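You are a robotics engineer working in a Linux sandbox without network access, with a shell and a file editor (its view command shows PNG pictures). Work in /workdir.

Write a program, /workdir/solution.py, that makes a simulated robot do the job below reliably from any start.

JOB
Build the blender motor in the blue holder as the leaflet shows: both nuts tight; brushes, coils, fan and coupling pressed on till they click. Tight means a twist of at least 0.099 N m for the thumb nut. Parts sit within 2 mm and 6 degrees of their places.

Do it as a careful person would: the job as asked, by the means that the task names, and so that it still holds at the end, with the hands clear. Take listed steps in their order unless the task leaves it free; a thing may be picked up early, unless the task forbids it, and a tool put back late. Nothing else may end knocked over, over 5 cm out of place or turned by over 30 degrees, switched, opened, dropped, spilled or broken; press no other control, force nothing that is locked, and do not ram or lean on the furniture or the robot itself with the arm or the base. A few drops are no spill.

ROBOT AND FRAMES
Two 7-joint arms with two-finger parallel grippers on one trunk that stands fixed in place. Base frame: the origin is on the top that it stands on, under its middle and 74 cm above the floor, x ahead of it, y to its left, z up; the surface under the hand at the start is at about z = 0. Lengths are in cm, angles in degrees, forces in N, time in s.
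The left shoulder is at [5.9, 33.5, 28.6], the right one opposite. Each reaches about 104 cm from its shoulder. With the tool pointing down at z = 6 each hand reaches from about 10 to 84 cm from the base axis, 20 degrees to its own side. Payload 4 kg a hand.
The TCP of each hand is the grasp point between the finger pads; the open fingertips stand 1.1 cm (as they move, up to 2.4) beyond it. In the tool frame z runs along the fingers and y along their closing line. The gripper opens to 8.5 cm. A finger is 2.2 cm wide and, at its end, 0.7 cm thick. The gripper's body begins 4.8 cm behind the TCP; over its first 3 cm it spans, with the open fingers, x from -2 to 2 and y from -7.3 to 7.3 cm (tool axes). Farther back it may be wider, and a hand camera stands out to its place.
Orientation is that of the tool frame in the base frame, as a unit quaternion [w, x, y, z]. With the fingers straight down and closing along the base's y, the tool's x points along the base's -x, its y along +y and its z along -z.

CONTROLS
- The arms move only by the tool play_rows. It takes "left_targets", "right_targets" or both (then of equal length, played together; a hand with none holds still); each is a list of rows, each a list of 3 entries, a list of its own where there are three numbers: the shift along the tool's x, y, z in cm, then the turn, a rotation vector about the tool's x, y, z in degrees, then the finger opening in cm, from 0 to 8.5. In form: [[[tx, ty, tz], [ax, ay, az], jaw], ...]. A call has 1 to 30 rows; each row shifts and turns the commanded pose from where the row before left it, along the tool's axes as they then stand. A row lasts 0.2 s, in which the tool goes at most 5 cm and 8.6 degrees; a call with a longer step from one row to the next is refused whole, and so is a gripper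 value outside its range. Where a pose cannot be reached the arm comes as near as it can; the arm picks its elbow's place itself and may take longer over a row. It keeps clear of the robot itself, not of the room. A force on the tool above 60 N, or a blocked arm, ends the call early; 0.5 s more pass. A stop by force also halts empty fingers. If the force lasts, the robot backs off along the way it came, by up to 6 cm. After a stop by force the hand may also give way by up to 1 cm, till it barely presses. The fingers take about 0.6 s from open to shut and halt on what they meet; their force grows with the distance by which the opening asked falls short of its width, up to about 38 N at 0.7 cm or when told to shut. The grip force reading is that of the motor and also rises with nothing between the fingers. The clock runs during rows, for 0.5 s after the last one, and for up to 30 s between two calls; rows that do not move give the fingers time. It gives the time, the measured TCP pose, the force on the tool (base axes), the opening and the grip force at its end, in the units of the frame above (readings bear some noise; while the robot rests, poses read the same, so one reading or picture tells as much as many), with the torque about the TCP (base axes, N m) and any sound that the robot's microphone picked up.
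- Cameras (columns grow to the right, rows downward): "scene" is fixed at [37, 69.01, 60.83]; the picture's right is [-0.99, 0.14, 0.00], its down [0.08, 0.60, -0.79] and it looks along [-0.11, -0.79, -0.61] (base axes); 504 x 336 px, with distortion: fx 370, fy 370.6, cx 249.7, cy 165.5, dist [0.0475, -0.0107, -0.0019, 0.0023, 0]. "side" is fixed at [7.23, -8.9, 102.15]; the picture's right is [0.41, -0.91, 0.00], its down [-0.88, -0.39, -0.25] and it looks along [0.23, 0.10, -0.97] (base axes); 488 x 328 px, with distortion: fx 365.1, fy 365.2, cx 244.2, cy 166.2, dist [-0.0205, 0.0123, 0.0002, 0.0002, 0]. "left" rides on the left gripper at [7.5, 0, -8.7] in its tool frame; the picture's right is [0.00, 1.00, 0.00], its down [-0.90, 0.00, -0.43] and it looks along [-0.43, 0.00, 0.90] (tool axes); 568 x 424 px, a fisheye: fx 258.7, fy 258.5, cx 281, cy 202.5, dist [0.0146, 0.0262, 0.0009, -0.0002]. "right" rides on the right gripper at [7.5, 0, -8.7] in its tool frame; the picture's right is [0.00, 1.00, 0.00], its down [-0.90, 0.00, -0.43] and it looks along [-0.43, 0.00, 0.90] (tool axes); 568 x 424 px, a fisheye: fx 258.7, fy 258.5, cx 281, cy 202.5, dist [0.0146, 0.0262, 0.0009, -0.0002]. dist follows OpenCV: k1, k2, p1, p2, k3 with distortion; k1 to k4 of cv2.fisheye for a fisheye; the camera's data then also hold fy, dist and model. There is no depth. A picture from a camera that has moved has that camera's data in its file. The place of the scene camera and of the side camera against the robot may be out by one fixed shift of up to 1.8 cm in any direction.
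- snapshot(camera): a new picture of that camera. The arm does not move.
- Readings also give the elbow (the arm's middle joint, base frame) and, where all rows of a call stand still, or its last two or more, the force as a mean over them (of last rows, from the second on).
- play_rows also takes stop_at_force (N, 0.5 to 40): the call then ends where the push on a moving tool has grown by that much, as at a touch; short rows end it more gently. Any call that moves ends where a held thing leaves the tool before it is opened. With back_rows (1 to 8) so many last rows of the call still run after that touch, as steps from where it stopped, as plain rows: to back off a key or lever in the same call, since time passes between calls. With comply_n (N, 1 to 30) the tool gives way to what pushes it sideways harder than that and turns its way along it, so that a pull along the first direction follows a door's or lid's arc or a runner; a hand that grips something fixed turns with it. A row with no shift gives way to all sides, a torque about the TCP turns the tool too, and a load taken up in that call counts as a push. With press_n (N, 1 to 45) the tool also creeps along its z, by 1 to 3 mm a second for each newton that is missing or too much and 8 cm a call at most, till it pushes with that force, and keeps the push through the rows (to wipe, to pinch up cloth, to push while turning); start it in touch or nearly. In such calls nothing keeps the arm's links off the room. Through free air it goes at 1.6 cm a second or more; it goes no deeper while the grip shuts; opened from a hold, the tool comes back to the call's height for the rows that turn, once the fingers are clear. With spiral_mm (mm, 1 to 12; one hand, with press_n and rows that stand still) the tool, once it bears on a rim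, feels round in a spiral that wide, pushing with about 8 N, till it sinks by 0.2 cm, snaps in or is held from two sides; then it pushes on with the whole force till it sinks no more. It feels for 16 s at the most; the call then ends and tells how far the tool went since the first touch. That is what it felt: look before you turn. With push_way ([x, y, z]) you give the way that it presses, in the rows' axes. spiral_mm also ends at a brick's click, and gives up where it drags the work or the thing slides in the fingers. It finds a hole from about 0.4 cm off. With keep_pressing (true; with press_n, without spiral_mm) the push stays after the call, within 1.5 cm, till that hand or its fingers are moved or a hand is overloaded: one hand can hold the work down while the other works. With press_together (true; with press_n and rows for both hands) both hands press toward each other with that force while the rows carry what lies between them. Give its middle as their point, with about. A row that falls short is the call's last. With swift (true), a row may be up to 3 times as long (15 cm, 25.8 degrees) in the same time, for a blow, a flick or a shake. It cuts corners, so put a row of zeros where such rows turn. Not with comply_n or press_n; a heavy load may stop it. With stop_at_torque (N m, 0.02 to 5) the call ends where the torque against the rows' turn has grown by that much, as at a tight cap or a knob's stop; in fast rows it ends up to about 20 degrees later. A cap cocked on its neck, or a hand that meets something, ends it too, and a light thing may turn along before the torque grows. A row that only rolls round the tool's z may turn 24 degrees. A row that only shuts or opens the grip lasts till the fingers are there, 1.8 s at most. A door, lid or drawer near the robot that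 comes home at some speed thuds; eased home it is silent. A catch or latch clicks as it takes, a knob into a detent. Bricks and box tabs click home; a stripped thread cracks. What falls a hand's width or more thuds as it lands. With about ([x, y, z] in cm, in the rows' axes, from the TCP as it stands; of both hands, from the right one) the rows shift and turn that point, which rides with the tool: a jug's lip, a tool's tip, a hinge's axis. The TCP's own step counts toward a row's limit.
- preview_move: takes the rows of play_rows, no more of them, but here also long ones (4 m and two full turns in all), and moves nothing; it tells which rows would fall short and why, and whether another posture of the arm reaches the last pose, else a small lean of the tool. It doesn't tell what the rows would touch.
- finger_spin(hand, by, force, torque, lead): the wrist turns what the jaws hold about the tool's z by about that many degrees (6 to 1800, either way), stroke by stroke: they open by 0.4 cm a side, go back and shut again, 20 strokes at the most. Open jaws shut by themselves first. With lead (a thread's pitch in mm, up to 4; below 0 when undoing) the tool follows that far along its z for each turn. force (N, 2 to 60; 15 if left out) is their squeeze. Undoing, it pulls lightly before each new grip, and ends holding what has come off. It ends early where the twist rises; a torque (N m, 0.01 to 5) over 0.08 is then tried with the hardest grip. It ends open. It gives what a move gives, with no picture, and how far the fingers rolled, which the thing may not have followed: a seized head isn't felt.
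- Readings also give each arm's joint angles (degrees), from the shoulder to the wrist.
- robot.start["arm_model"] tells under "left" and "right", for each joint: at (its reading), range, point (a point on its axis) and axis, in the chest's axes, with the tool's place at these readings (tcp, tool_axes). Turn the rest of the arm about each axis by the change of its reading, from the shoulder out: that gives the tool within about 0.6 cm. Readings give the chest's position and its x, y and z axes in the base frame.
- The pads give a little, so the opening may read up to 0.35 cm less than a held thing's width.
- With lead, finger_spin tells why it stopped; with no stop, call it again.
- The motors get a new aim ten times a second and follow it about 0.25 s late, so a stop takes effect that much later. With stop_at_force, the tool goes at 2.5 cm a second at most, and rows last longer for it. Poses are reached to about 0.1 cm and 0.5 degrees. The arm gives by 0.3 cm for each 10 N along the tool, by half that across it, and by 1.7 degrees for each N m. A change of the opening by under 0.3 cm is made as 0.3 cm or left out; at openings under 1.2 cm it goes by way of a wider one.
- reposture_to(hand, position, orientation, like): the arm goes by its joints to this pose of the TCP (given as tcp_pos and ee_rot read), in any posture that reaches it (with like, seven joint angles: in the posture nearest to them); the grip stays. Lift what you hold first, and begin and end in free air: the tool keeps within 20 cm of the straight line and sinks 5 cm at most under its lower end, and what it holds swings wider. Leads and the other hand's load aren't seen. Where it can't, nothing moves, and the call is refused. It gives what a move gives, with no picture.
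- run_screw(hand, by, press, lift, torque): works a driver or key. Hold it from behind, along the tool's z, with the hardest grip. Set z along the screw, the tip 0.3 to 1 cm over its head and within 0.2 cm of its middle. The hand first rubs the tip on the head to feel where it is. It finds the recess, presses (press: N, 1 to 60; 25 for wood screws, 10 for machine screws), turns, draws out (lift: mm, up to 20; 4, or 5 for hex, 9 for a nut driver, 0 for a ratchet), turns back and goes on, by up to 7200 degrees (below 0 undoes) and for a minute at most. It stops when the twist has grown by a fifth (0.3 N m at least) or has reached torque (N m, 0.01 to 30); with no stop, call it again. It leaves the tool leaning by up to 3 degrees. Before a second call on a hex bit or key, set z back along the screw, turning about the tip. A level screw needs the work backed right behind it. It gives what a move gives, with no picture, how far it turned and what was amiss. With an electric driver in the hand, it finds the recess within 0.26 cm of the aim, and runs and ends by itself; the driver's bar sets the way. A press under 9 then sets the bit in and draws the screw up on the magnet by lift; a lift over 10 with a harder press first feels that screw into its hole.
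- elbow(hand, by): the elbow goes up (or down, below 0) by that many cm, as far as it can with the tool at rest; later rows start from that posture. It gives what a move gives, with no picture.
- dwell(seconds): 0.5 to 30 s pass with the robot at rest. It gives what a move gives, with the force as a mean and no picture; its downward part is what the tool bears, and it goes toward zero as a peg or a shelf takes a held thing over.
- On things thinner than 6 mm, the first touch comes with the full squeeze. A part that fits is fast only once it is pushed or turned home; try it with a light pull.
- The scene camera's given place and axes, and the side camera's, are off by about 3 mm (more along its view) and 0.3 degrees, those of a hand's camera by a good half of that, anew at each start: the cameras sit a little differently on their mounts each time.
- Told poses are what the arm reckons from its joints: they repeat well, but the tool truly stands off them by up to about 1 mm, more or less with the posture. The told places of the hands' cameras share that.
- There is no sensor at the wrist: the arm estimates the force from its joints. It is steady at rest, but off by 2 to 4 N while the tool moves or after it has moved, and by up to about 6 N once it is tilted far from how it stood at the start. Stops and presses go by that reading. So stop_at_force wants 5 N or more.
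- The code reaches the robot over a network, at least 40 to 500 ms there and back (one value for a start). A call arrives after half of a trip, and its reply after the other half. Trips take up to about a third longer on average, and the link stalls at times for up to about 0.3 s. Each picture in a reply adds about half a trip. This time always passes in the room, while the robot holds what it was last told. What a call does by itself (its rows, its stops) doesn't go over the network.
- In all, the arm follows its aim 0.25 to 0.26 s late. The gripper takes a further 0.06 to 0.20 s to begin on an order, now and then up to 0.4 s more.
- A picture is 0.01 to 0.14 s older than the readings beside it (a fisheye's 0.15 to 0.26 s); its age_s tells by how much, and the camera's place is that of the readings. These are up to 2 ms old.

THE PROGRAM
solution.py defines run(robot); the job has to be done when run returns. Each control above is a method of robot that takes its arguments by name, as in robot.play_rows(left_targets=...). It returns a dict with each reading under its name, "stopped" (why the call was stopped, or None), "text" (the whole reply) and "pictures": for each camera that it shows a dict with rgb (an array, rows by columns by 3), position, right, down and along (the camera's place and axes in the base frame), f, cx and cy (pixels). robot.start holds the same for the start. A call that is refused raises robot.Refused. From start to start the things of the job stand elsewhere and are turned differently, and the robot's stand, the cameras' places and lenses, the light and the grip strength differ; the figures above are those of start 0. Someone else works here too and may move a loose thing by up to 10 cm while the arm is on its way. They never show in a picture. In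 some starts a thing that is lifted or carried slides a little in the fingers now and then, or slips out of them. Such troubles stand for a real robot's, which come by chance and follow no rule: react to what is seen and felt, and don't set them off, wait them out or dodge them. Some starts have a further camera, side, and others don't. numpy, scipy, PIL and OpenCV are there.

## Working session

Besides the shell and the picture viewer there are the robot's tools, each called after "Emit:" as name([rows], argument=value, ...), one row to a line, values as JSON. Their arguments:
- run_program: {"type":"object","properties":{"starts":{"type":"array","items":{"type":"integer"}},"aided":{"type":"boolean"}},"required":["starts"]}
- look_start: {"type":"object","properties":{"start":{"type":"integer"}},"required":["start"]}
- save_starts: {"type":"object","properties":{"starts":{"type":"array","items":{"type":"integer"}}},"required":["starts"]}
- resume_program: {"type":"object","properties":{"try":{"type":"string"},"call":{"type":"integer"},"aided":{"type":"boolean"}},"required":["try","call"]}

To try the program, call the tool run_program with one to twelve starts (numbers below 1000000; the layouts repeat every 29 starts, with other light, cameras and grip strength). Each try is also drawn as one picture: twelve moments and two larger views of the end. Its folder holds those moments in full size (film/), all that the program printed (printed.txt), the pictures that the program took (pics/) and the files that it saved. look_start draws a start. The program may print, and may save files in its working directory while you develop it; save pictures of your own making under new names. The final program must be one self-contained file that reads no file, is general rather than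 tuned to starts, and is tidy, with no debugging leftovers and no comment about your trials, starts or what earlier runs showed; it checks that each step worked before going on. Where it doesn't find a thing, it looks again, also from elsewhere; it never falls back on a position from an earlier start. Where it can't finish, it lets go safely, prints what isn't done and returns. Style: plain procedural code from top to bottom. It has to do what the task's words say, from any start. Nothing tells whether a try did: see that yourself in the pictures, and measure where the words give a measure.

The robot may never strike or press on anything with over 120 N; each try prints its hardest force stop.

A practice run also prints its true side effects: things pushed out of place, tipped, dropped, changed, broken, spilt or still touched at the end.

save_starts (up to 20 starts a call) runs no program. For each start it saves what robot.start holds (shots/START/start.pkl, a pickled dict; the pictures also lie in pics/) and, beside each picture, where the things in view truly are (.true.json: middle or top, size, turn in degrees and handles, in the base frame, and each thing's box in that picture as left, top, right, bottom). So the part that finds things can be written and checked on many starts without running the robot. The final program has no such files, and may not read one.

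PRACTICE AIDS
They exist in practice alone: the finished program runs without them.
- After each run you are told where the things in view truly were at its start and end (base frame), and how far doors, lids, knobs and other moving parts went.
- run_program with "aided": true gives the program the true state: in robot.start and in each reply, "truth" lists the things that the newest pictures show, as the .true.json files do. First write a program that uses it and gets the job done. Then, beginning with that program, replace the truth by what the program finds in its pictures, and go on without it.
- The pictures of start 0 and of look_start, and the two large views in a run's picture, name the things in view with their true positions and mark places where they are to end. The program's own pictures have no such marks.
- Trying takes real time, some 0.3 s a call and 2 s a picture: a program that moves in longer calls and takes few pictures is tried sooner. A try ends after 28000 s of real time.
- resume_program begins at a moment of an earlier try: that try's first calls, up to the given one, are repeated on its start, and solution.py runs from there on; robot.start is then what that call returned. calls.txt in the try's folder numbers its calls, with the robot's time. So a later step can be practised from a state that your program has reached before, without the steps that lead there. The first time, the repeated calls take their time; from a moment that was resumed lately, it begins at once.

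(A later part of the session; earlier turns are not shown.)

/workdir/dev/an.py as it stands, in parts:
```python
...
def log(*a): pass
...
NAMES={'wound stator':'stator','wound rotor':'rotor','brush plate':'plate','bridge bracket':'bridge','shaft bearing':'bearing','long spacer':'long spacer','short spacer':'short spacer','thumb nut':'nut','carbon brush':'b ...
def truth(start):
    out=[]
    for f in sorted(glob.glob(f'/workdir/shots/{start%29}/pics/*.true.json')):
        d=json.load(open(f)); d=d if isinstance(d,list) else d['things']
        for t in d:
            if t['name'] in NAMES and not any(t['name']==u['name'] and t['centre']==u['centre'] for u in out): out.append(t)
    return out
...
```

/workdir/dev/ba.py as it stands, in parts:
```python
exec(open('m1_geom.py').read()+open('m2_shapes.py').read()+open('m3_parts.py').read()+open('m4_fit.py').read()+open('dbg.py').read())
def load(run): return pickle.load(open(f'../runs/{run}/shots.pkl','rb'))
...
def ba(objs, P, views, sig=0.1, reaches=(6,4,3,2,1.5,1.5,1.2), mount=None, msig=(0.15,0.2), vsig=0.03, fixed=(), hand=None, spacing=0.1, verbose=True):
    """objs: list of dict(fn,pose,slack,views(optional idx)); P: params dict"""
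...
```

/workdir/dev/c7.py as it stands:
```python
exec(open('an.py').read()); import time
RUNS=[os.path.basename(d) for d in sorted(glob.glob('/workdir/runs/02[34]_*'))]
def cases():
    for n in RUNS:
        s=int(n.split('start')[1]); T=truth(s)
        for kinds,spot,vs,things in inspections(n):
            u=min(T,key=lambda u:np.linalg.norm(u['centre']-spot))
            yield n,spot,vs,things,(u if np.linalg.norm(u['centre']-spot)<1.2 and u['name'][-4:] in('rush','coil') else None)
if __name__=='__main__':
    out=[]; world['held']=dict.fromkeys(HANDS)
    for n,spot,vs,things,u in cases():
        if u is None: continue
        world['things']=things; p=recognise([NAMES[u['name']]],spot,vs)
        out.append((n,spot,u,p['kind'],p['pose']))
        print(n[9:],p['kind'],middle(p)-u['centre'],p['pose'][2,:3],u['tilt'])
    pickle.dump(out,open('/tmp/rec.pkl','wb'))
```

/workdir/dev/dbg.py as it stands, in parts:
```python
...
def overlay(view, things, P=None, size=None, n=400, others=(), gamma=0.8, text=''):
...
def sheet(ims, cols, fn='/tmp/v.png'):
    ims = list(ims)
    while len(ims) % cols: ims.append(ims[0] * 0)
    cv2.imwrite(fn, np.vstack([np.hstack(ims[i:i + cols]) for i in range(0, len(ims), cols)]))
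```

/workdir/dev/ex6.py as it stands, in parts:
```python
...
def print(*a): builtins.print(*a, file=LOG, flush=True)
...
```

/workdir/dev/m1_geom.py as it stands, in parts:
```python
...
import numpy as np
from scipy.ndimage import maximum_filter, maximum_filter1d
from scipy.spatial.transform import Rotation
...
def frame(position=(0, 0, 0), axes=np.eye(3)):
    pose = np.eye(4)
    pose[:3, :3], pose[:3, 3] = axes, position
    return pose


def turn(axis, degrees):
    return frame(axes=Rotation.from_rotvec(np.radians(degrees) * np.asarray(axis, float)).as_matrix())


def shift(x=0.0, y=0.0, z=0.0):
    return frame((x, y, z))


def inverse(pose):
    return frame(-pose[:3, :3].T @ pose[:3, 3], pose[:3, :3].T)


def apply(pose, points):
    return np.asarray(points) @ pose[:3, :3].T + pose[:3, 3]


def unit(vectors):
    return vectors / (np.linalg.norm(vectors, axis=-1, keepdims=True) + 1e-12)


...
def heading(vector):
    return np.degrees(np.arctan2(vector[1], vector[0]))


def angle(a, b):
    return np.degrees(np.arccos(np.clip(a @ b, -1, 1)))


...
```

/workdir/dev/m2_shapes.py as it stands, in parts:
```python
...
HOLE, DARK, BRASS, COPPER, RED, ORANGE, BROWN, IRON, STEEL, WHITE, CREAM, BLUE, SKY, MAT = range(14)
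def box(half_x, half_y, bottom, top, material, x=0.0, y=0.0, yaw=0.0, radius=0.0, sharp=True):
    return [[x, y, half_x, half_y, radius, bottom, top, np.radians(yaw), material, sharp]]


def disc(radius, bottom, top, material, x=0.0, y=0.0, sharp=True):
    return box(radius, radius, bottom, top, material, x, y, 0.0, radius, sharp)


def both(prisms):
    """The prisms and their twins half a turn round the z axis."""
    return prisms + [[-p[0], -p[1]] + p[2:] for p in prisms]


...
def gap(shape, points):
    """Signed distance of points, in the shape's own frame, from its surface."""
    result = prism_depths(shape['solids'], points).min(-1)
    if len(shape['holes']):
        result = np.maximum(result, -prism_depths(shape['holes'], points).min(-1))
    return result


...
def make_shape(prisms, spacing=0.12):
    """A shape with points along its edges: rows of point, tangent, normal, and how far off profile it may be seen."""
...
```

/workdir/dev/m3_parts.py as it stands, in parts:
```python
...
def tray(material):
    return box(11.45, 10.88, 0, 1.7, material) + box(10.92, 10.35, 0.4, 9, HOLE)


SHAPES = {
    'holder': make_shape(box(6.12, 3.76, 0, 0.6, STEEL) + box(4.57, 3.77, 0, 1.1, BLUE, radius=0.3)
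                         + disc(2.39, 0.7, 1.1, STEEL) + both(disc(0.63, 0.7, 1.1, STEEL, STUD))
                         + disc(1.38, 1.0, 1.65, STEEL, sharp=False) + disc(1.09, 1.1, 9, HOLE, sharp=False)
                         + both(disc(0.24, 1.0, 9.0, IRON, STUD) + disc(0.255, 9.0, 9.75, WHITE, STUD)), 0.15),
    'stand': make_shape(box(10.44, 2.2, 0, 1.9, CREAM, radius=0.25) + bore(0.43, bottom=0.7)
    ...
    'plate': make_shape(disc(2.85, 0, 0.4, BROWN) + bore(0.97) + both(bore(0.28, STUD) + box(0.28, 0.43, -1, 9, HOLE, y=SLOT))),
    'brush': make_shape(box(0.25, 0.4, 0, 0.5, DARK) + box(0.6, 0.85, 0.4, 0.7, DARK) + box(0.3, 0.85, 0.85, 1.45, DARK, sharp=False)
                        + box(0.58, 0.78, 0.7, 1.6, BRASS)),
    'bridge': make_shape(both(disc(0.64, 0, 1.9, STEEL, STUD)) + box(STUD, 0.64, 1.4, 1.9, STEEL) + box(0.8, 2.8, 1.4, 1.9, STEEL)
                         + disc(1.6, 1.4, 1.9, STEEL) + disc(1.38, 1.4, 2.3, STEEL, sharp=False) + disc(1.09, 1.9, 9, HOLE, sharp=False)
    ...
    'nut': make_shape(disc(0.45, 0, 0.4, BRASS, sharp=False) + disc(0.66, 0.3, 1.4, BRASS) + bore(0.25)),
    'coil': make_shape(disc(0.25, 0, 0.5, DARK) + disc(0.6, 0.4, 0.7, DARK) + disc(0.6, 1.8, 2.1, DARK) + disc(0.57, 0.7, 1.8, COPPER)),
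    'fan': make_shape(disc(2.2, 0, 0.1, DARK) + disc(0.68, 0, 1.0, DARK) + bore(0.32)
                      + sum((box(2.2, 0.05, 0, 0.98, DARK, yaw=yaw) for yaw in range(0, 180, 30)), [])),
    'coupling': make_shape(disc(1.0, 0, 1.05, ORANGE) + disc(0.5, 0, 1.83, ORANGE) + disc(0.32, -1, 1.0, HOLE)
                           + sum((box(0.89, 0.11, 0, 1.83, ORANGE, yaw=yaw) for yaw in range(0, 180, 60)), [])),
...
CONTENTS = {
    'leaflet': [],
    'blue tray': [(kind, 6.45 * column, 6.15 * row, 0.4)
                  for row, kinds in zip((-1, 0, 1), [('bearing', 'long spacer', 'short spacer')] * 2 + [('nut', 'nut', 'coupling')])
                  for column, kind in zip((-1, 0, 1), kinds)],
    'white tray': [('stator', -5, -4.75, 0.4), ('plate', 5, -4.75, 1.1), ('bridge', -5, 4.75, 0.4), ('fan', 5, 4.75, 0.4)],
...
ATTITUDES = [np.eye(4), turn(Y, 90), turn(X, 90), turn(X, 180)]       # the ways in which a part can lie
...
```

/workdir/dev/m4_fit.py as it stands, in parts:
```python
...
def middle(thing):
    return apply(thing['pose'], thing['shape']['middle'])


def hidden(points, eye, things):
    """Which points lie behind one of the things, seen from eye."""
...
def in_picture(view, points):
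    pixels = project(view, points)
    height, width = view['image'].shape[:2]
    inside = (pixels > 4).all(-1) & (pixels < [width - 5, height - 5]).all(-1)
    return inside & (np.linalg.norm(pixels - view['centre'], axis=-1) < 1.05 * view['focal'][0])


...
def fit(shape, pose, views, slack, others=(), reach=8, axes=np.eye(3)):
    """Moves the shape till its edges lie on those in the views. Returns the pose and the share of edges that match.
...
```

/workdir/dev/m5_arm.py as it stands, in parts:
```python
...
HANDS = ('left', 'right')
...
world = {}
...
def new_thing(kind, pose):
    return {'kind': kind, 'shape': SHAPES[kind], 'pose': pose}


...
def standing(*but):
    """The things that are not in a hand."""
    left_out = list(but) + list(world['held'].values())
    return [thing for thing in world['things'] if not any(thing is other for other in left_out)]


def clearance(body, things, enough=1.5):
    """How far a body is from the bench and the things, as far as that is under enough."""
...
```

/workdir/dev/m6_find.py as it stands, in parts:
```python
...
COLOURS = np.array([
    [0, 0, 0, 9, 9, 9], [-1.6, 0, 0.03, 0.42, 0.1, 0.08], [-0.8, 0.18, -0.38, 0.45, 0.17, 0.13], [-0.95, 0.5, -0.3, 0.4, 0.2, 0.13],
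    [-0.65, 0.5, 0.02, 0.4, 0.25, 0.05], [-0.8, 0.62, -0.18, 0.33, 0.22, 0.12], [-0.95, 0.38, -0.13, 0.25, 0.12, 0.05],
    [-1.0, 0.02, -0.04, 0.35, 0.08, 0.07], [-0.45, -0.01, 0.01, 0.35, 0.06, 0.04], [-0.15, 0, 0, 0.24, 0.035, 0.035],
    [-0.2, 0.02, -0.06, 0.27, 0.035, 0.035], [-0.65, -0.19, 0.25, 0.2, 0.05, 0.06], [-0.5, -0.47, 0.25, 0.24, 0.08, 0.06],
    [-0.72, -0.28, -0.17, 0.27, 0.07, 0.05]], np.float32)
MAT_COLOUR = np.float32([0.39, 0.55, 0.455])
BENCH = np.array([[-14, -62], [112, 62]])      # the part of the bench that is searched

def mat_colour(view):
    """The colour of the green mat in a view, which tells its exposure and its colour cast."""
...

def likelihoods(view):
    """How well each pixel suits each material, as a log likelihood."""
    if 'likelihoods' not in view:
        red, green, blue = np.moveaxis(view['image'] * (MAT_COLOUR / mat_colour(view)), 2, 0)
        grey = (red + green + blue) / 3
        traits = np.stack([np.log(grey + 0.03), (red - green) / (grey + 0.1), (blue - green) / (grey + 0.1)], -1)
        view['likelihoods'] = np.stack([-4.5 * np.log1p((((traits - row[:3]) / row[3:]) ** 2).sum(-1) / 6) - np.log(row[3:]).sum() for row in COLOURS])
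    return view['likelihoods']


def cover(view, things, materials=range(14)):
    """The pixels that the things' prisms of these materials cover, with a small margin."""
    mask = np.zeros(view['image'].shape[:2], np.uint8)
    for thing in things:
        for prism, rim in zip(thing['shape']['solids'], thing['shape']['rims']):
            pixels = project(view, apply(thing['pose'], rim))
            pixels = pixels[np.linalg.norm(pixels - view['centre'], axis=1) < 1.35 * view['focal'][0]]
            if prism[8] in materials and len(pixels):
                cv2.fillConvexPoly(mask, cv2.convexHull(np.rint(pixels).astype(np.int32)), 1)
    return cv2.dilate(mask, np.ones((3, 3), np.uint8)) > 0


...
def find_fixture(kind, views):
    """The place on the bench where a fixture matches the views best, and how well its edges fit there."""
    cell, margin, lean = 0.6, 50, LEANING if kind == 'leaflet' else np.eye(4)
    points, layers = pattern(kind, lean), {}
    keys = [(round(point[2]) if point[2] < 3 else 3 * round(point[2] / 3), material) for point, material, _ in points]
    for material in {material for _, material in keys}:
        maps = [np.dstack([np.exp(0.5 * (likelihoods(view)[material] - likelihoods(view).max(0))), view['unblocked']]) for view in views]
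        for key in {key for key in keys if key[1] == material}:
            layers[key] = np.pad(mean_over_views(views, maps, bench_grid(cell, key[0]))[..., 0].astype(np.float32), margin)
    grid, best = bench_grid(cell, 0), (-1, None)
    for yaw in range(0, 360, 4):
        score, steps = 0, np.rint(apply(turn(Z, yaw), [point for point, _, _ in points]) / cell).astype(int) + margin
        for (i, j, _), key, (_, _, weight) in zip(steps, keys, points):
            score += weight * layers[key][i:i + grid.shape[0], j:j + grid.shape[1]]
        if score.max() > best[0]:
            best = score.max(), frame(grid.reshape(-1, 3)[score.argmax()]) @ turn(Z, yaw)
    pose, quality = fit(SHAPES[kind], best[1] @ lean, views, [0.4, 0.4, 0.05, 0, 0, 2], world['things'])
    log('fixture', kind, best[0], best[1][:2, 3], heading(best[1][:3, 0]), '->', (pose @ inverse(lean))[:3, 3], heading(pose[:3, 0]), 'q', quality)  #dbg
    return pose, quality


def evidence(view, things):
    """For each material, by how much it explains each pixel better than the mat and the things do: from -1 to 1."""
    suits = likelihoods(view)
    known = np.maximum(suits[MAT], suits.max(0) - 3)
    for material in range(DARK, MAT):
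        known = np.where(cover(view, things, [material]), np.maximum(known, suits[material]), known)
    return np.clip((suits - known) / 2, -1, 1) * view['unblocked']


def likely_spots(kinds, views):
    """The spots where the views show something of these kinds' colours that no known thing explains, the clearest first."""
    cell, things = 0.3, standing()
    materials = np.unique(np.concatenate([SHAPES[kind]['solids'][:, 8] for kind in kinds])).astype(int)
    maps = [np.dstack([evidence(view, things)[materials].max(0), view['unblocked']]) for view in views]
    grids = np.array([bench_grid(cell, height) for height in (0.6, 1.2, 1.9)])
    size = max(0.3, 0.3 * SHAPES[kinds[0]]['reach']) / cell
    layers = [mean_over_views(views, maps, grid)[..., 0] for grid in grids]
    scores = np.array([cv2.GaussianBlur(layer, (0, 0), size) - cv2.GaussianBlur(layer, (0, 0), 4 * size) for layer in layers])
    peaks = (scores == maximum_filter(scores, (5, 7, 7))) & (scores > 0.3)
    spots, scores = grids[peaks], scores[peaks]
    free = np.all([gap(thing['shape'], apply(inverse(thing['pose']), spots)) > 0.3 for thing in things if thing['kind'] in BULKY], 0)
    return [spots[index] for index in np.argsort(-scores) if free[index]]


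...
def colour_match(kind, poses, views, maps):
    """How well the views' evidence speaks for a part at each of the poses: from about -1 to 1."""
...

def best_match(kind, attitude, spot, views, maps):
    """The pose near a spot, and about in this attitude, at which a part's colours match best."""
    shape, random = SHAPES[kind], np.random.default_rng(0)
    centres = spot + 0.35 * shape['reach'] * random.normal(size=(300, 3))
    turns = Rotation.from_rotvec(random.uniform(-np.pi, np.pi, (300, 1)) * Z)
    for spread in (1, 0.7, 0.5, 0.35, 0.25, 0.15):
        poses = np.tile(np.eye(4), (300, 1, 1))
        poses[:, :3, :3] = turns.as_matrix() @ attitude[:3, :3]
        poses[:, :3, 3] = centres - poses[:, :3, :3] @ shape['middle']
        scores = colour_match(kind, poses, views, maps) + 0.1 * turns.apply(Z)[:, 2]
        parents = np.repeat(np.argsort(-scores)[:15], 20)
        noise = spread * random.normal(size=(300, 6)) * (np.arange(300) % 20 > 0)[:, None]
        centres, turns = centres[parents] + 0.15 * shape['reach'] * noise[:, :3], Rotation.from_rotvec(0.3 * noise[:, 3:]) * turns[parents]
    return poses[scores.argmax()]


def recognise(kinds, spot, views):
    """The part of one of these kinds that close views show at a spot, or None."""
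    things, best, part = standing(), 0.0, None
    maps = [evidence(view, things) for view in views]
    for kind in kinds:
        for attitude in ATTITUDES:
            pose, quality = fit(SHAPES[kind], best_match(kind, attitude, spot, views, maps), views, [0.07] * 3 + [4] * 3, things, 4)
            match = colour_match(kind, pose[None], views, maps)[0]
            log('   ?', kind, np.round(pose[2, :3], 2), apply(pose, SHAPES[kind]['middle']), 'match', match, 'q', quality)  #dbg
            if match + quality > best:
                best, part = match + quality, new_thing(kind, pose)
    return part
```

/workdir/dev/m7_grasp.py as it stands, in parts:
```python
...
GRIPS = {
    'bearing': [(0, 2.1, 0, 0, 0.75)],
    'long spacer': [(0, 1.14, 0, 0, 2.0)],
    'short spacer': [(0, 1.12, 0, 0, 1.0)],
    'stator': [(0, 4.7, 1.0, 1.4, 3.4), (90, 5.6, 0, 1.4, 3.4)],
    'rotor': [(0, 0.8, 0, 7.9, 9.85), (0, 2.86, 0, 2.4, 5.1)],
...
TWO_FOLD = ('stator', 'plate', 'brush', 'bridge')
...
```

```bash
cd /workdir/dev; cat > b8.py <<'E'
exec(open('ba.py').read()); exec(open('c7.py').read().replace("__main__","x"))
R=pickle.load(open('/tmp/rec.pkl','rb'))
def brush(p): return (box(p['tx'],p['ty'],0,p['z1']+0.05,DARK)+box(p['bx'],p['by'],p['z1'],p['z2'],DARK)+box(p['mx'],p['my'],p['z2']-0.001,p['z3'],BRASS))
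def coil(p): return disc(p['r0'],0,p['z1']+0.05,DARK)+disc(p['r1'],p['z1'],p['z2'],DARK)+disc(p['r1'],p['z3'],p['z4'],DARK)+disc(p['r2'],p['z2']-0.001,p['z3']+0.001,COPPER)
def snap(kind,pose):
    up=pose[2,:3]; a=np.eye(3)[np.abs(up).argmax()]*np.sign(up[np.abs(up).argmax()])
    if kind=='coil': a=unit(up*[1,1,0])
    c=apply(pose,SHAPES[kind]['middle']); ax=np.cross(pose[:3,:3]@a,Z)
    return frame(c)@turn(unit(ax),angle(pose[:3,:3]@a,Z))@frame(-c)@pose
ims=[]
for kind,fn,P in (('brush',brush,dict(tx=.25,ty=.4,z1=.45,bx=.6,by=.85,z2=.7,mx=.58,my=.78,z3=1.6)),('coil',coil,dict(r0=.25,z1=.45,r1=.6,z2=.7,z3=1.8,z4=2.1,r2=.57))):
    O=[];V=[]
    for n,spot,vs,things,u in cases():
        if u is None or NAMES[u['name']]!=kind or u['tilt'] not in(90,180) or u['centre'][2]>1.25: continue
        pose=[r[4] for r in R if r[0]==n and np.allclose(r[1],spot)][0]
        if np.linalg.norm(apply(pose,SHAPES[kind]['middle'])-u['centre'])>0.13: continue
        O.append(dict(fn=fn,pose=snap(kind,pose),slack=[0.1,0.1,0.1,0.3,0.3,3],views=list(range(len(V),len(V)+3)))); V+=vs
        if len(O)>=14: break
    P,M=ba(O,P,V,sig=0.08,reaches=(3,2,2,1.5,1.5),msig=(0.001,0.01),vsig=0.015,verbose=False)
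    print(kind,len(O),{k:round(v,3) for k,v in P.items()}); print(np.array([o['pose'][2,3] for o in O]))
    ims+=[overlay(V[i],[O[i//3]],None,3.0,300) for i in (0,1,2,3,4,5,6,7,8,9)]
sheet(ims,5)
E
python3 b8.py
```

```text
brush 14 {'tx': np.float64(0.26), 'ty': np.float64(0.397), 'z1': np.float64(0.5), 'bx': np.float64(0.604), 'by': np.float64(0.798), 'z2': np.float64(0.827), 'mx': np.float64(0.597), 'my': np.float64(0.727), 'z3': np.float64(1.567)}
[0.642 0.983 2.037 0.616 0.642 0.608 0.626 0.632 0.608 0.642 0.597 0.664 1.082 0.611]
coil 14 {'r0': np.float64(0.248), 'z1': np.float64(0.443), 'r1': np.float64(0.61), 'z2': np.float64(0.743), 'z3': np.float64(1.795), 'z4': np.float64(2.034), 'r2': np.float64(0.599)}
[0.66  0.651 0.618 1.04  0.621 0.612 0.546 0.645 0.637 0.57  0.661 0.966 0.614 1.042]
```

View /tmp/v.png

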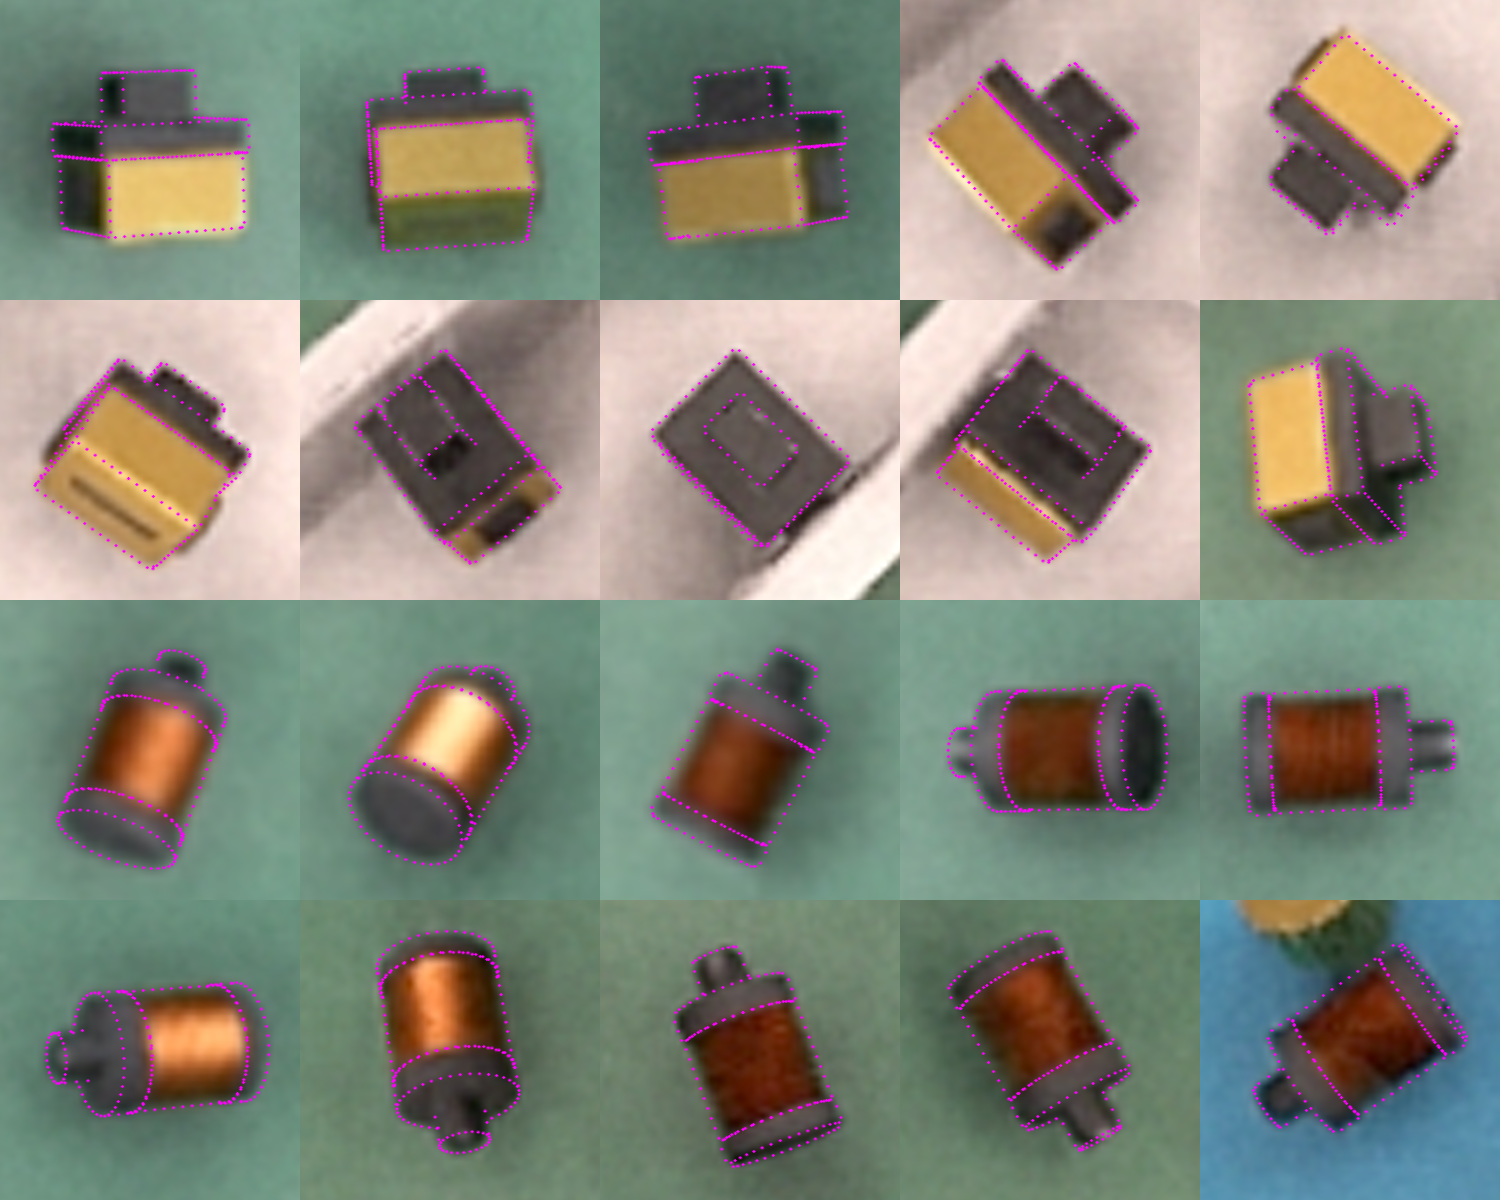

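```bash
cd /workdir/dev; python3 - <<'E'
s=open('m3_parts.py').read()
a=s.index("    'brush': make_shape("); b=s.index("    'bridge': make_shape(")
s=s[:a]+"""    'brush': make_shape(box(0.255, 0.4, 0, 0.6, DARK) + box(0.6, 0.8, 0.5, 0.83, DARK) + box(0.6, 0.73, 0.83, 1.58, BRASS)
                        + both(box(0.3, 0.06, 0.9, 1.45, DARK, y=0.78, sharp=False))),
"""+s[b:]
a=s.index("    'coil': make_shape("); b=s.index("    'fan': make_shape(")
s=s[:a]+"""    'coil': make_shape(disc(0.25, 0.03, 0.6, DARK) + disc(0.61, 0.49, 0.79, DARK) + disc(0.61, 1.84, 2.08, DARK) + disc(0.6, 0.79, 1.84, COPPER)),
"""+s[b:]
open('m3_parts.py','w').write(s)
s=open('m6_find.py').read()
s=s.replace("BENCH = np.array([[-14, -62], [112, 62]])","BENCH = np.array([[-6, -62], [106, 62]])")
open('m6_find.py','w').write(s)
E
cat > c8.py <<'E'
exec(open('c7.py').read().replace("__main__","x"))
world['held']=dict.fromkeys(HANDS)
rows=[]
for n,spot,vs,things,u in cases():
    world['things']=things; T=truth(int(n.split('start')[1]))
    vs=vs[:2]; maps=[evidence(v,[t for t in things if t['kind'] in CONTENTS]) for v in vs]
    for t in things:
        if t['kind'] not in GRIPS: continue
        m=middle(t)[None]; d=np.linalg.norm(m-vs[0]['pose'][:3,3])
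        if d>40: continue
        for off in (0,1):
            pose=t['pose']@shift(2.2*off*max(1,t['shape']['reach']/1.5),2.2*off*max(1,t['shape']['reach']/1.5)*(-1 if t['kind'] in('nut','coupling','fan','bridge') else 1)); m=apply(pose,t['shape']['middle'])[None]
            seen=[i for i,v in enumerate(vs) if in_picture(v,m)[0] and not hidden(m,v['pose'][:3,3],standing(t)+v['hand'])[0]]
            if len(seen)<2 or (off and t['kind'] in('brush','coil','rotor')): continue
            p,q=fit(t['shape'],pose,vs,[0.15,0.15,0.05,0,0,2],standing(t),6)
            rows.append((t['kind'],off,q,colour_match(t['kind'],p[None],vs,maps)[0],n,d))
pickle.dump(rows,open('/tmp/pres.pkl','wb'))
for k in GRIPS:
    for off in (0,1):
        r=np.array([(x[2],x[3]) for x in rows if x[0]==k and x[1]==off])
        if len(r): print(k,off,len(r),'q',np.percentile(r[:,0],[0,5,50,95,100]).round(2),'m',np.percentile(r[:,1],[0,5,50,95,100]).round(2))
E
time python3 c8.py
```

```text
bearing 0 37 q [0.47 0.53 0.66 0.75 0.78] m [-0.08 -0.04  0.39  0.63  0.82]
bearing 1 34 q [0.05 0.05 0.13 0.25 0.26] m [-1.32 -1.3  -1.25 -0.79 -0.39]
long spacer 0 23 q [0.57 0.62 0.68 0.76 0.77] m [-0.12 -0.08  0.05  0.3   0.47]
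long spacer 1 18 q [0.05 0.06 0.09 0.24 0.26] m [-1.1  -1.07 -0.92 -0.61 -0.54]
short spacer 0 13 q [0.65 0.65 0.74 0.83 0.85] m [0.06 0.11 0.39 0.87 0.88]
short spacer 1 13 q [0.06 0.06 0.14 0.29 0.31] m [-1.1  -1.1  -1.03 -0.58 -0.55]
stator 0 9 q [0.5  0.56 0.71 0.79 0.81] m [0.34 0.36 0.51 0.72 0.75]
stator 1 10 q [0.11 0.12 0.16 0.24 0.25] m [-1.07 -1.03 -0.84 -0.63 -0.57]
rotor 0 6 q [0.51 0.53 0.61 0.67 0.68] m [0.14 0.2  0.41 0.52 0.55]
plate 0 11 q [0.72 0.72 0.77 0.86 0.88] m [0.75 0.77 1.01 1.31 1.31]
plate 1 12 q [0.13 0.14 0.22 0.35 0.4 ] m [-1.23 -1.23 -1.   -0.52 -0.48]
brush 0 15 q [0.44 0.5  0.6  0.72 0.82] m [0.18 0.3  0.58 0.7  0.71]
bridge 0 10 q [0.48 0.53 0.68 0.76 0.78] m [-0.69 -0.69 -0.43  0.16  0.34]
bridge 1 11 q [0.1  0.1  0.14 0.24 0.26] m [-1.2  -1.12 -0.93 -0.54 -0.54]
nut 0 30 q [0.11 0.34 0.66 0.75 0.77] m [-0.81 -0.64  0.1   0.39  0.43]
nut 1 30 q [0.06 0.06 0.11 0.29 0.31] m [-1.02 -1.01 -0.83 -0.53 -0.46]
coil 0 10 q [0.46 0.48 0.6  0.75 0.77] m [0.37 0.39 0.59 0.74 0.74]
fan 0 13 q [0.52 0.57 0.72 0.77 0.78] m [0.41 0.46 0.77 0.94 0.98]
fan 1 7 q [0.1  0.1  0.2  0.27 0.29] m [-1.18 -1.14 -0.94 -0.71 -0.65]
coupling 0 4 q [0.71 0.71 0.74 0.79 0.79] m [0.52 0.54 0.68 0.78 0.79]
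coupling 1 7 q [0.11 0.12 0.17 0.28 0.3 ] m [-0.96 -0.95 -0.92 -0.66 -0.62]
real	0m32.413s
user	0m49.880s
sys	0m0.356s
```

```bash
cd /workdir/dev; python3 - <<'E'
s=open('m6_find.py').read()
a=s.index("def evidence("); b=s.index("def likely_spots(")
s=s[:a]+'''def evidence(view, things):
    """For each material, by how much it explains each pixel better than the mat and the things do: from -1 to 1."""
    covers = np.array([cover(view, things, [material]) for material in range(len(COLOURS))])
    covers[MAT] = ~minimum_filter(covers.any(0), 9)
    return (suitability(view) - (suitability(view) * covers).max(0)) * view['unblocked']


'''+s[b:]
a=s.index("def likelihoods("); b=s.index("def cover(")
s=s[:a]+'''def suitability(view):
    """How well each pixel suits each material, from 0 to 1 for the likeliest."""
    if 'suitability' not in view:
        red, green, blue = np.moveaxis(view['image'] * (MAT_COLOUR / mat_colour(view)), 2, 0)
        grey = (red + green + blue) / 3
        traits = np.stack([np.log(grey + 0.03), (red - green) / (grey + 0.1), (blue - green) / (grey + 0.1)], -1)
        odds = np.stack([(1 + (((traits - row[:3]) / row[3:]) ** 2).sum(-1) / 6) ** -2.25 / row[3:].prod() ** 0.5 for row in COLOURS])
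        view['suitability'] = odds / odds.max(0)
    return view['suitability']


'''+s[b:]
s=s.replace("np.exp(0.5 * (likelihoods(view)[material] - likelihoods(view).max(0)))","suitability(view)[material]")
a=s.index("def recognise(")
s=s[:a]+'''def at_rest(kind, pose):
    """The pose made level if it nearly is. A round part that does not stand is rolled till its y axis is level."""
    centre, up = frame(apply(pose, SHAPES[kind]['middle'])), pose[2, :3]
    if kind not in TWO_FOLD and abs(up[2]) < 0.97:
        pose = pose @ turn(Z, heading(up))
    nearest = pose[:3, np.abs(pose[2, :3]).argmax()] * np.sign(pose[2, np.abs(pose[2, :3]).argmax()])
    return centre @ turn(unit(np.cross(nearest, Z)), angle(nearest, Z)) @ inverse(centre) @ pose if nearest[2] > 0.98 else pose


def recognise(kinds, spot, views):
    """The part of one of these kinds that close views show at a spot, or None."""
    things, best, part = standing(), 0.65, None
    maps = [evidence(view, things) for view in views]
    for kind, attitude in product(kinds, ATTITUDES):
        pose, _ = fit(SHAPES[kind], best_match(kind, attitude, spot, views, maps), views, [0.1] * 3 + [4] * 3, things, 5)
        pose, quality = fit(SHAPES[kind], at_rest(kind, pose), views, [0.05] * 3 + [0, 0, 2], things, 3)
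        match = colour_match(kind, pose[None], views, maps)[0]
        log('   ?', kind, np.round(pose[2, :3], 2), apply(pose, SHAPES[kind]['middle']), 'match', match, 'q', quality)  #dbg
        if match + quality > best:
            best, part = match + quality, new_thing(kind, pose)
            part['dbg'] = match, quality  #dbg
    return part


'''
open('m6_find.py','w').write(s)
s=open('m1_geom.py').read().replace('import maximum_filter, maximum_filter1d','import maximum_filter, maximum_filter1d, minimum_filter'); open('m1_geom.py','w').write(s)
E
cat > c9.py <<'E'
exec(open('c7.py').read().replace("__main__","x"))
world['held']=dict.fromkeys(HANDS); cnt={}; rng=np.random.default_rng(1); res={}
want=sys.argv[1].split(',') if len(sys.argv)>1 else list(GRIPS)
for n,spot,vs,things,u in cases():
    T=truth(int(n.split('start')[1]))
    todo=[(NAMES[u['name']],None,np.array(u['centre']),u['tilt'])] if u else []
    for t in things:
        m=middle(t)[None]
        if t['kind'] in GRIPS and t['kind'] not in('brush','coil') and np.linalg.norm(m-spot)<11 and all(in_picture(v,m)[0] and not hidden(m,v['pose'][:3,3],v['hand'])[0] for v in vs): todo.append((t['kind'],t,m[0],0))
    for k,t,c,tilt in todo:
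        if k not in want or cnt.get(k,0)>=(20 if t is None else 7): continue
        cnt[k]=cnt.get(k,0)+1
        world['things']=[x for x in things if x is not t]
        p=recognise([k],c+rng.normal(size=3)*0.2,vs)
        res.setdefault(k,[]).append('None' if p is None else '%.2f/%d(%.2f,%.2f)'%(np.linalg.norm(middle(p)-c),angle(p['pose'][:3,2],Z)-tilt,*p['dbg']))
for k in res: print(k,' '.join(res[k]))
E
time python3 c9.py
```

```text
brush 0.13/0(0.47,0.69) 0.05/0(0.70,0.74) 0.07/0(0.59,0.74) 0.10/0(0.51,0.66) 0.08/0(0.54,0.75) 0.09/0(0.58,0.75) 0.12/0(0.55,0.62) 0.26/-13(0.59,0.32) 0.07/0(0.67,0.66) 0.09/0(0.57,0.55) 0.07/0(0.72,0.68) 0.08/0(0.70,0.70) 0.19/0(0.65,0.67) 0.16/0(0.62,0.69) 0.03/0(0.61,0.72) 0.12/0(0.73,0.75) 0.09/0(0.67,0.63) 0.10/0(0.58,0.64) 0.12/0(0.61,0.64) 0.10/0(0.58,0.63)
bearing 0.21/0(0.64,0.69) 0.03/180(0.51,0.59) 0.25/0(0.42,0.63) 0.23/180(0.57,0.73) 0.21/0(0.66,0.72) 0.08/180(0.60,0.60) 0.07/0(0.69,0.65)
long spacer 0.15/0(0.18,0.70) 0.17/179(0.21,0.68) 0.27/180(0.26,0.68) None 0.16/180(0.07,0.66) 0.17/180(0.06,0.68) 0.16/180(0.22,0.69)
nut None None 0.29/180(0.64,0.61) 0.30/179(0.72,0.57) 0.25/179(0.63,0.56) 0.28/179(0.55,0.60) 0.30/180(0.63,0.61)
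coil 0.09/0(0.65,0.67) 0.06/0(0.67,0.70) 0.03/0(0.68,0.69) 0.04/0(0.66,0.69) 0.07/0(0.63,0.69) 0.05/0(0.68,0.69) 0.05/0(0.64,0.59) 0.12/0(0.14,0.55) 0.07/0(0.70,0.55) 0.09/0(0.57,0.58) 0.13/0(0.72,0.59) 0.19/0(0.54,0.66) 0.08/0(0.69,0.66) 0.10/0(0.53,0.57) 0.11/0(0.76,0.69) 0.05/0(0.51,0.63) 0.10/0(0.77,0.64) 0.17/0(0.57,0.71) 0.08/0(0.84,0.53) 0.12/0(0.61,0.64)
short spacer 0.22/0(0.70,0.78) 0.14/180(0.32,0.78) 0.19/180(0.46,0.71) 0.12/179(0.41,0.76)
plate 0.14/180(1.41,0.60) 0.09/180(1.52,0.69) 0.07/179(1.58,0.46) 0.17/179(1.50,0.64) 0.01/180(1.53,0.77)
stator 0.00/0(0.66,0.74) 0.01/179(0.34,0.49) 0.00/179(0.59,0.67) 0.00/179(0.62,0.69) 0.99/84(0.45,0.41) 0.01/179(0.68,0.73)
bridge None None None None
fan 0.90/180(1.07,0.60) 1.30/168(1.05,0.57) 0.87/180(1.10,0.70) 0.83/179(0.96,0.64)
coupling 0.71/180(0.98,0.64)
real	1m24.949s
user	2m15.329s
sys	0m0.511s
```

```bash
cd /workdir/dev; python3 - <<'E'
s=open('m6_find.py').read()
s=s.replace('''def best_match(kind, attitude, spot, views, maps):
    """The pose near a spot, and about in this attitude, at which a part's colours match best."""
    shape, random = SHAPES[kind], np.random.default_rng(0)
    centres = spot + 0.35 * shape['reach'] * random.normal(size=(300, 3))
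''','''def lowest(kind, poses):
    """The height of a part's lowest point at a pose, or at each of several."""
    return (poses[..., 2, :3] @ SHAPES[kind]['skin'].T).min(-1) + poses[..., 2, 3]


def floor_height(spot):
    """The height of the bench, or of a tray's floor, under a spot."""
    floors = [thing for thing in world['things'] if 'tray' in thing['kind']]
    return 0.4 * any(gap(tray['shape'], apply(inverse(tray['pose']), spot) * [1, 1, 0] + 0.2 * Z) < 0 for tray in floors)


def best_match(kind, attitude, spot, views, maps, resting):
    """The pose near a spot at which a part's colours match best: resting in this attitude, or free and only about in it."""
    shape, random, floor = SHAPES[kind], np.random.default_rng(0), floor_height(spot)
    centres = spot + 0.35 * shape['reach'] * random.normal(size=(300, 3))
''')
s=s.replace('''        scores = colour_match(kind, poses, views, maps) + 0.1 * turns.apply(Z)[:, 2]
        parents = np.repeat(np.argsort(-scores)[:15], 20)
        noise = spread * random.normal(size=(300, 6)) * (np.arange(300) % 20 > 0)[:, None]
''','''        if resting:
            poses[:, 2, 3] = floor - lowest(kind, attitude)
        scores = colour_match(kind, poses, views, maps)
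        parents = np.repeat(np.argsort(-scores)[:15], 20)
        noise = spread * random.normal(size=(300, 6)) * (np.arange(300) % 20 > 0)[:, None] * [1, 1, 1, not resting, not resting, 1]
''')
a=s.index("    for kind, attitude in product(kinds, ATTITUDES):")
s=s[:a]+'''    for kind, attitude, resting in product(kinds, ATTITUDES, (True, False)):
        shape, pose = SHAPES[kind], best_match(kind, attitude, spot, views, maps, resting)
        pose, _ = fit(shape, pose, views, [0.15, 0.15, 0.05, 0, 0, 6] if resting else [0.1] * 3 + [4] * 3, things, 6)
        pose, quality = fit(shape, at_rest(kind, pose), views, [0.05] * 3 + [0, 0, 2], things, 3)
        match = colour_match(kind, pose[None], views, maps)[0]
        score = 0.5 * min(match, 0.6) + quality - 0.5 * abs(clearance(new_thing(kind, pose), things)) - 0.05 * (not resting)
        log('   ?', kind, resting, np.round(pose[2, :3], 2), apply(pose, SHAPES[kind]['middle']), 'match', match, 'q', quality, score)  #dbg
        if score > best:
            best, part = score, new_thing(kind, pose)
            part['dbg'] = match, quality, score  #dbg
    return part


'''
s=s.replace("things, best, part = standing(), 0.65, None","things, best, part = standing(), 0.5, None")
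open('m6_find.py','w').write(s)
E
sed -i "s/(%.2f,%.2f)'/(%.2f,%.2f,%.2f)'/" c9.py; time python3 c9.py
```

```text
brush 0.63/0(0.25,0.46,0.58) 0.05/0(0.70,0.74,1.02) 0.07/0(0.59,0.74,1.00) 0.09/0(0.57,0.67,0.93) 0.08/0(0.54,0.75,1.01) 0.09/0(0.57,0.75,1.01) 0.12/0(0.55,0.62,0.89) 0.08/0(0.62,0.67,0.96) 0.07/0(0.67,0.66,0.93) 0.11/0(0.56,0.57,0.82) 0.07/0(0.72,0.68,0.97) 0.08/0(0.70,0.70,0.98) 0.12/0(0.65,0.67,0.92) 0.16/0(0.62,0.69,0.97) 0.03/0(0.61,0.72,1.01) 0.12/0(0.73,0.75,1.02) 0.09/0(0.64,0.62,0.89) 0.10/0(0.59,0.64,0.91) 0.13/0(0.60,0.64,0.93) 0.12/0(0.64,0.64,0.87)
bearing 0.20/0(0.67,0.69,0.99) 0.03/179(0.55,0.59,0.84) 0.23/0(0.53,0.64,0.89) 0.22/0(0.61,0.73,1.00) 0.21/180(0.66,0.72,0.99) 0.07/179(0.58,0.60,0.86) 0.07/179(0.66,0.66,0.91)
long spacer 0.17/180(0.16,0.71,0.79) 0.17/180(0.22,0.66,0.77) 0.26/0(0.29,0.68,0.81) 0.04/180(0.10,0.61,0.60) 0.15/180(0.12,0.65,0.71) 0.15/0(0.09,0.69,0.73) 0.16/180(0.24,0.69,0.79)
nut None None 0.03/0(0.57,0.65,0.93) 0.02/0(0.61,0.67,0.96) 0.01/0(0.56,0.64,0.86) 0.02/0(0.50,0.65,0.88) 0.02/0(0.57,0.68,0.95)
coil 0.09/0(0.65,0.67,0.95) 0.06/0(0.67,0.70,0.98) 0.03/0(0.68,0.69,0.99) 0.04/0(0.66,0.69,0.98) 0.07/0(0.63,0.69,0.98) 0.05/0(0.67,0.69,0.98) 0.05/0(0.63,0.59,0.87) None 0.07/0(0.70,0.55,0.84) 0.09/0(0.57,0.57,0.84) 0.13/0(0.71,0.60,0.87) 0.19/0(0.53,0.66,0.89) 0.08/0(0.69,0.66,0.94) 0.11/0(0.53,0.58,0.84) 0.11/0(0.75,0.69,0.98) 0.05/0(0.51,0.63,0.88) 0.11/0(0.77,0.63,0.92) 0.17/0(0.58,0.71,0.99) 0.09/0(0.83,0.54,0.83) 0.12/0(0.61,0.64,0.94)
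short spacer 0.22/180(0.73,0.78,1.06) 0.14/0(0.35,0.76,0.89) 0.19/180(0.49,0.71,0.93) 0.12/0(0.40,0.77,0.95)
plate 0.14/0(1.05,0.73,0.62) 0.69/180(1.41,0.36,0.64) 0.67/179(1.49,0.25,0.50) 0.17/179(1.48,0.84,0.75) 0.83/0(1.02,0.27,0.54)
stator 0.00/0(0.66,0.74,1.03) 0.00/179(0.45,0.57,0.79) 0.00/179(0.59,0.67,0.94) 0.00/179(0.62,0.69,0.97) 0.16/180(0.51,0.73,0.97) 0.01/0(0.67,0.73,1.02)
bridge None None None None
fan 0.00/0(0.66,0.61,0.87) 0.16/0(0.72,0.72,1.00) 0.00/0(0.70,0.76,0.98) 0.13/0(0.70,0.59,0.88)
coupling 0.02/0(0.81,0.75,1.03)
real	2m24.830s
user	4m6.058s
sys	0m0.389s
```

```bash
cd /workdir/dev; cat > c10.py <<'E'
exec(open('c7.py').read().replace("__main__","x"))
world['held']=dict.fromkeys(HANDS); cnt={}
def log(*a): print(*[round(float(x),2) if isinstance(x,(float,np.floating)) else x for x in a])
ims=[]
for n,spot,vs,things,u in cases():
    if not u: continue
    k=NAMES[u['name']]; cnt[k]=cnt.get(k,0)+1
    if (k,cnt[k]) in (('brush',1),('coil',8)):
        world['things']=things; print(n,u['centre'],spot,[(t['kind'],middle(t)) for t in things if np.linalg.norm(middle(t)-spot)<3]); p=recognise([k],spot,vs)
        ims+=[overlay(v,[t for t in things if np.linalg.norm(middle(t)-spot)<3]+([p] if p else []),spot,5,300) for v in vs]
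sheet(ims,6)
E
python3 c10.py
```

```text
023_start0 [35.2, -23.4, 1.8] [ 35.2 -23.3   1.9] [('bearing', array([ 35.174, -22.28 ,   0.786]))]
   ? brush True [-0. -0.  1.] [ 35.206 -22.606   1.175] match 0.1 q 0.45 0.49
   ? brush False [-0.25  0.57  0.78] [ 35.013 -23.263   1.74 ] match 0.45 q 0.34 0.41
   ? brush True [-1.  0.  0.] [ 35.606 -22.966   0.96 ] match 0.06 q 0.43 0.44
   ? brush False [-1.  0.  0.] [ 35.179 -23.288   1.752] match 0.46 q 0.69 0.87
   ? brush True [-0.  1.  0.] [ 35.349 -23.201   1.228] match 0.25 q 0.46 0.58
   ? brush False [-0.15  0.75  0.64] [ 35.138 -23.259   1.92 ] match 0.46 q 0.38 0.53
   ? brush True [-0.  0. -1.] [ 35.415 -22.668   1.138] match -0.03 q 0.39 0.35
   ? brush False [-0.89  0.08 -0.44] [ 35.359 -23.46    1.945] match 0.29 q 0.5 0.52
024_start60 [33.4, 5.3, 0.6] [33.4  5.2  0.6] []
   ? coil True [0. 0. 1.] [33.49   5.456  0.994] match -0.11 q 0.27 0.2
   ? coil False [ 0.91 -0.    0.41] [33.192  5.22   0.511] match 0.13 q 0.39 0.27
   ? coil True [ 1.  0. -0.] [33.386  5.387  0.671] match 0.14 q 0.56 0.5
   ? coil False [1. 0. 0.] [33.385  5.388  0.675] match 0.13 q 0.55 0.44
   ? coil True [1. 0. 0.] [33.385  5.387  0.67 ] match 0.14 q 0.56 0.49
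   ? coil False [1. 0. 0.] [33.385  5.388  0.673] match 0.14 q 0.55 0.44
   ? coil True [-0. -0. -1.] [33.472  5.467  1.046] match -0.17 q 0.3 0.2
   ? coil False [ 1.  0. -0.] [33.39   5.389  0.695] match 0.14 q 0.54 0.43
```

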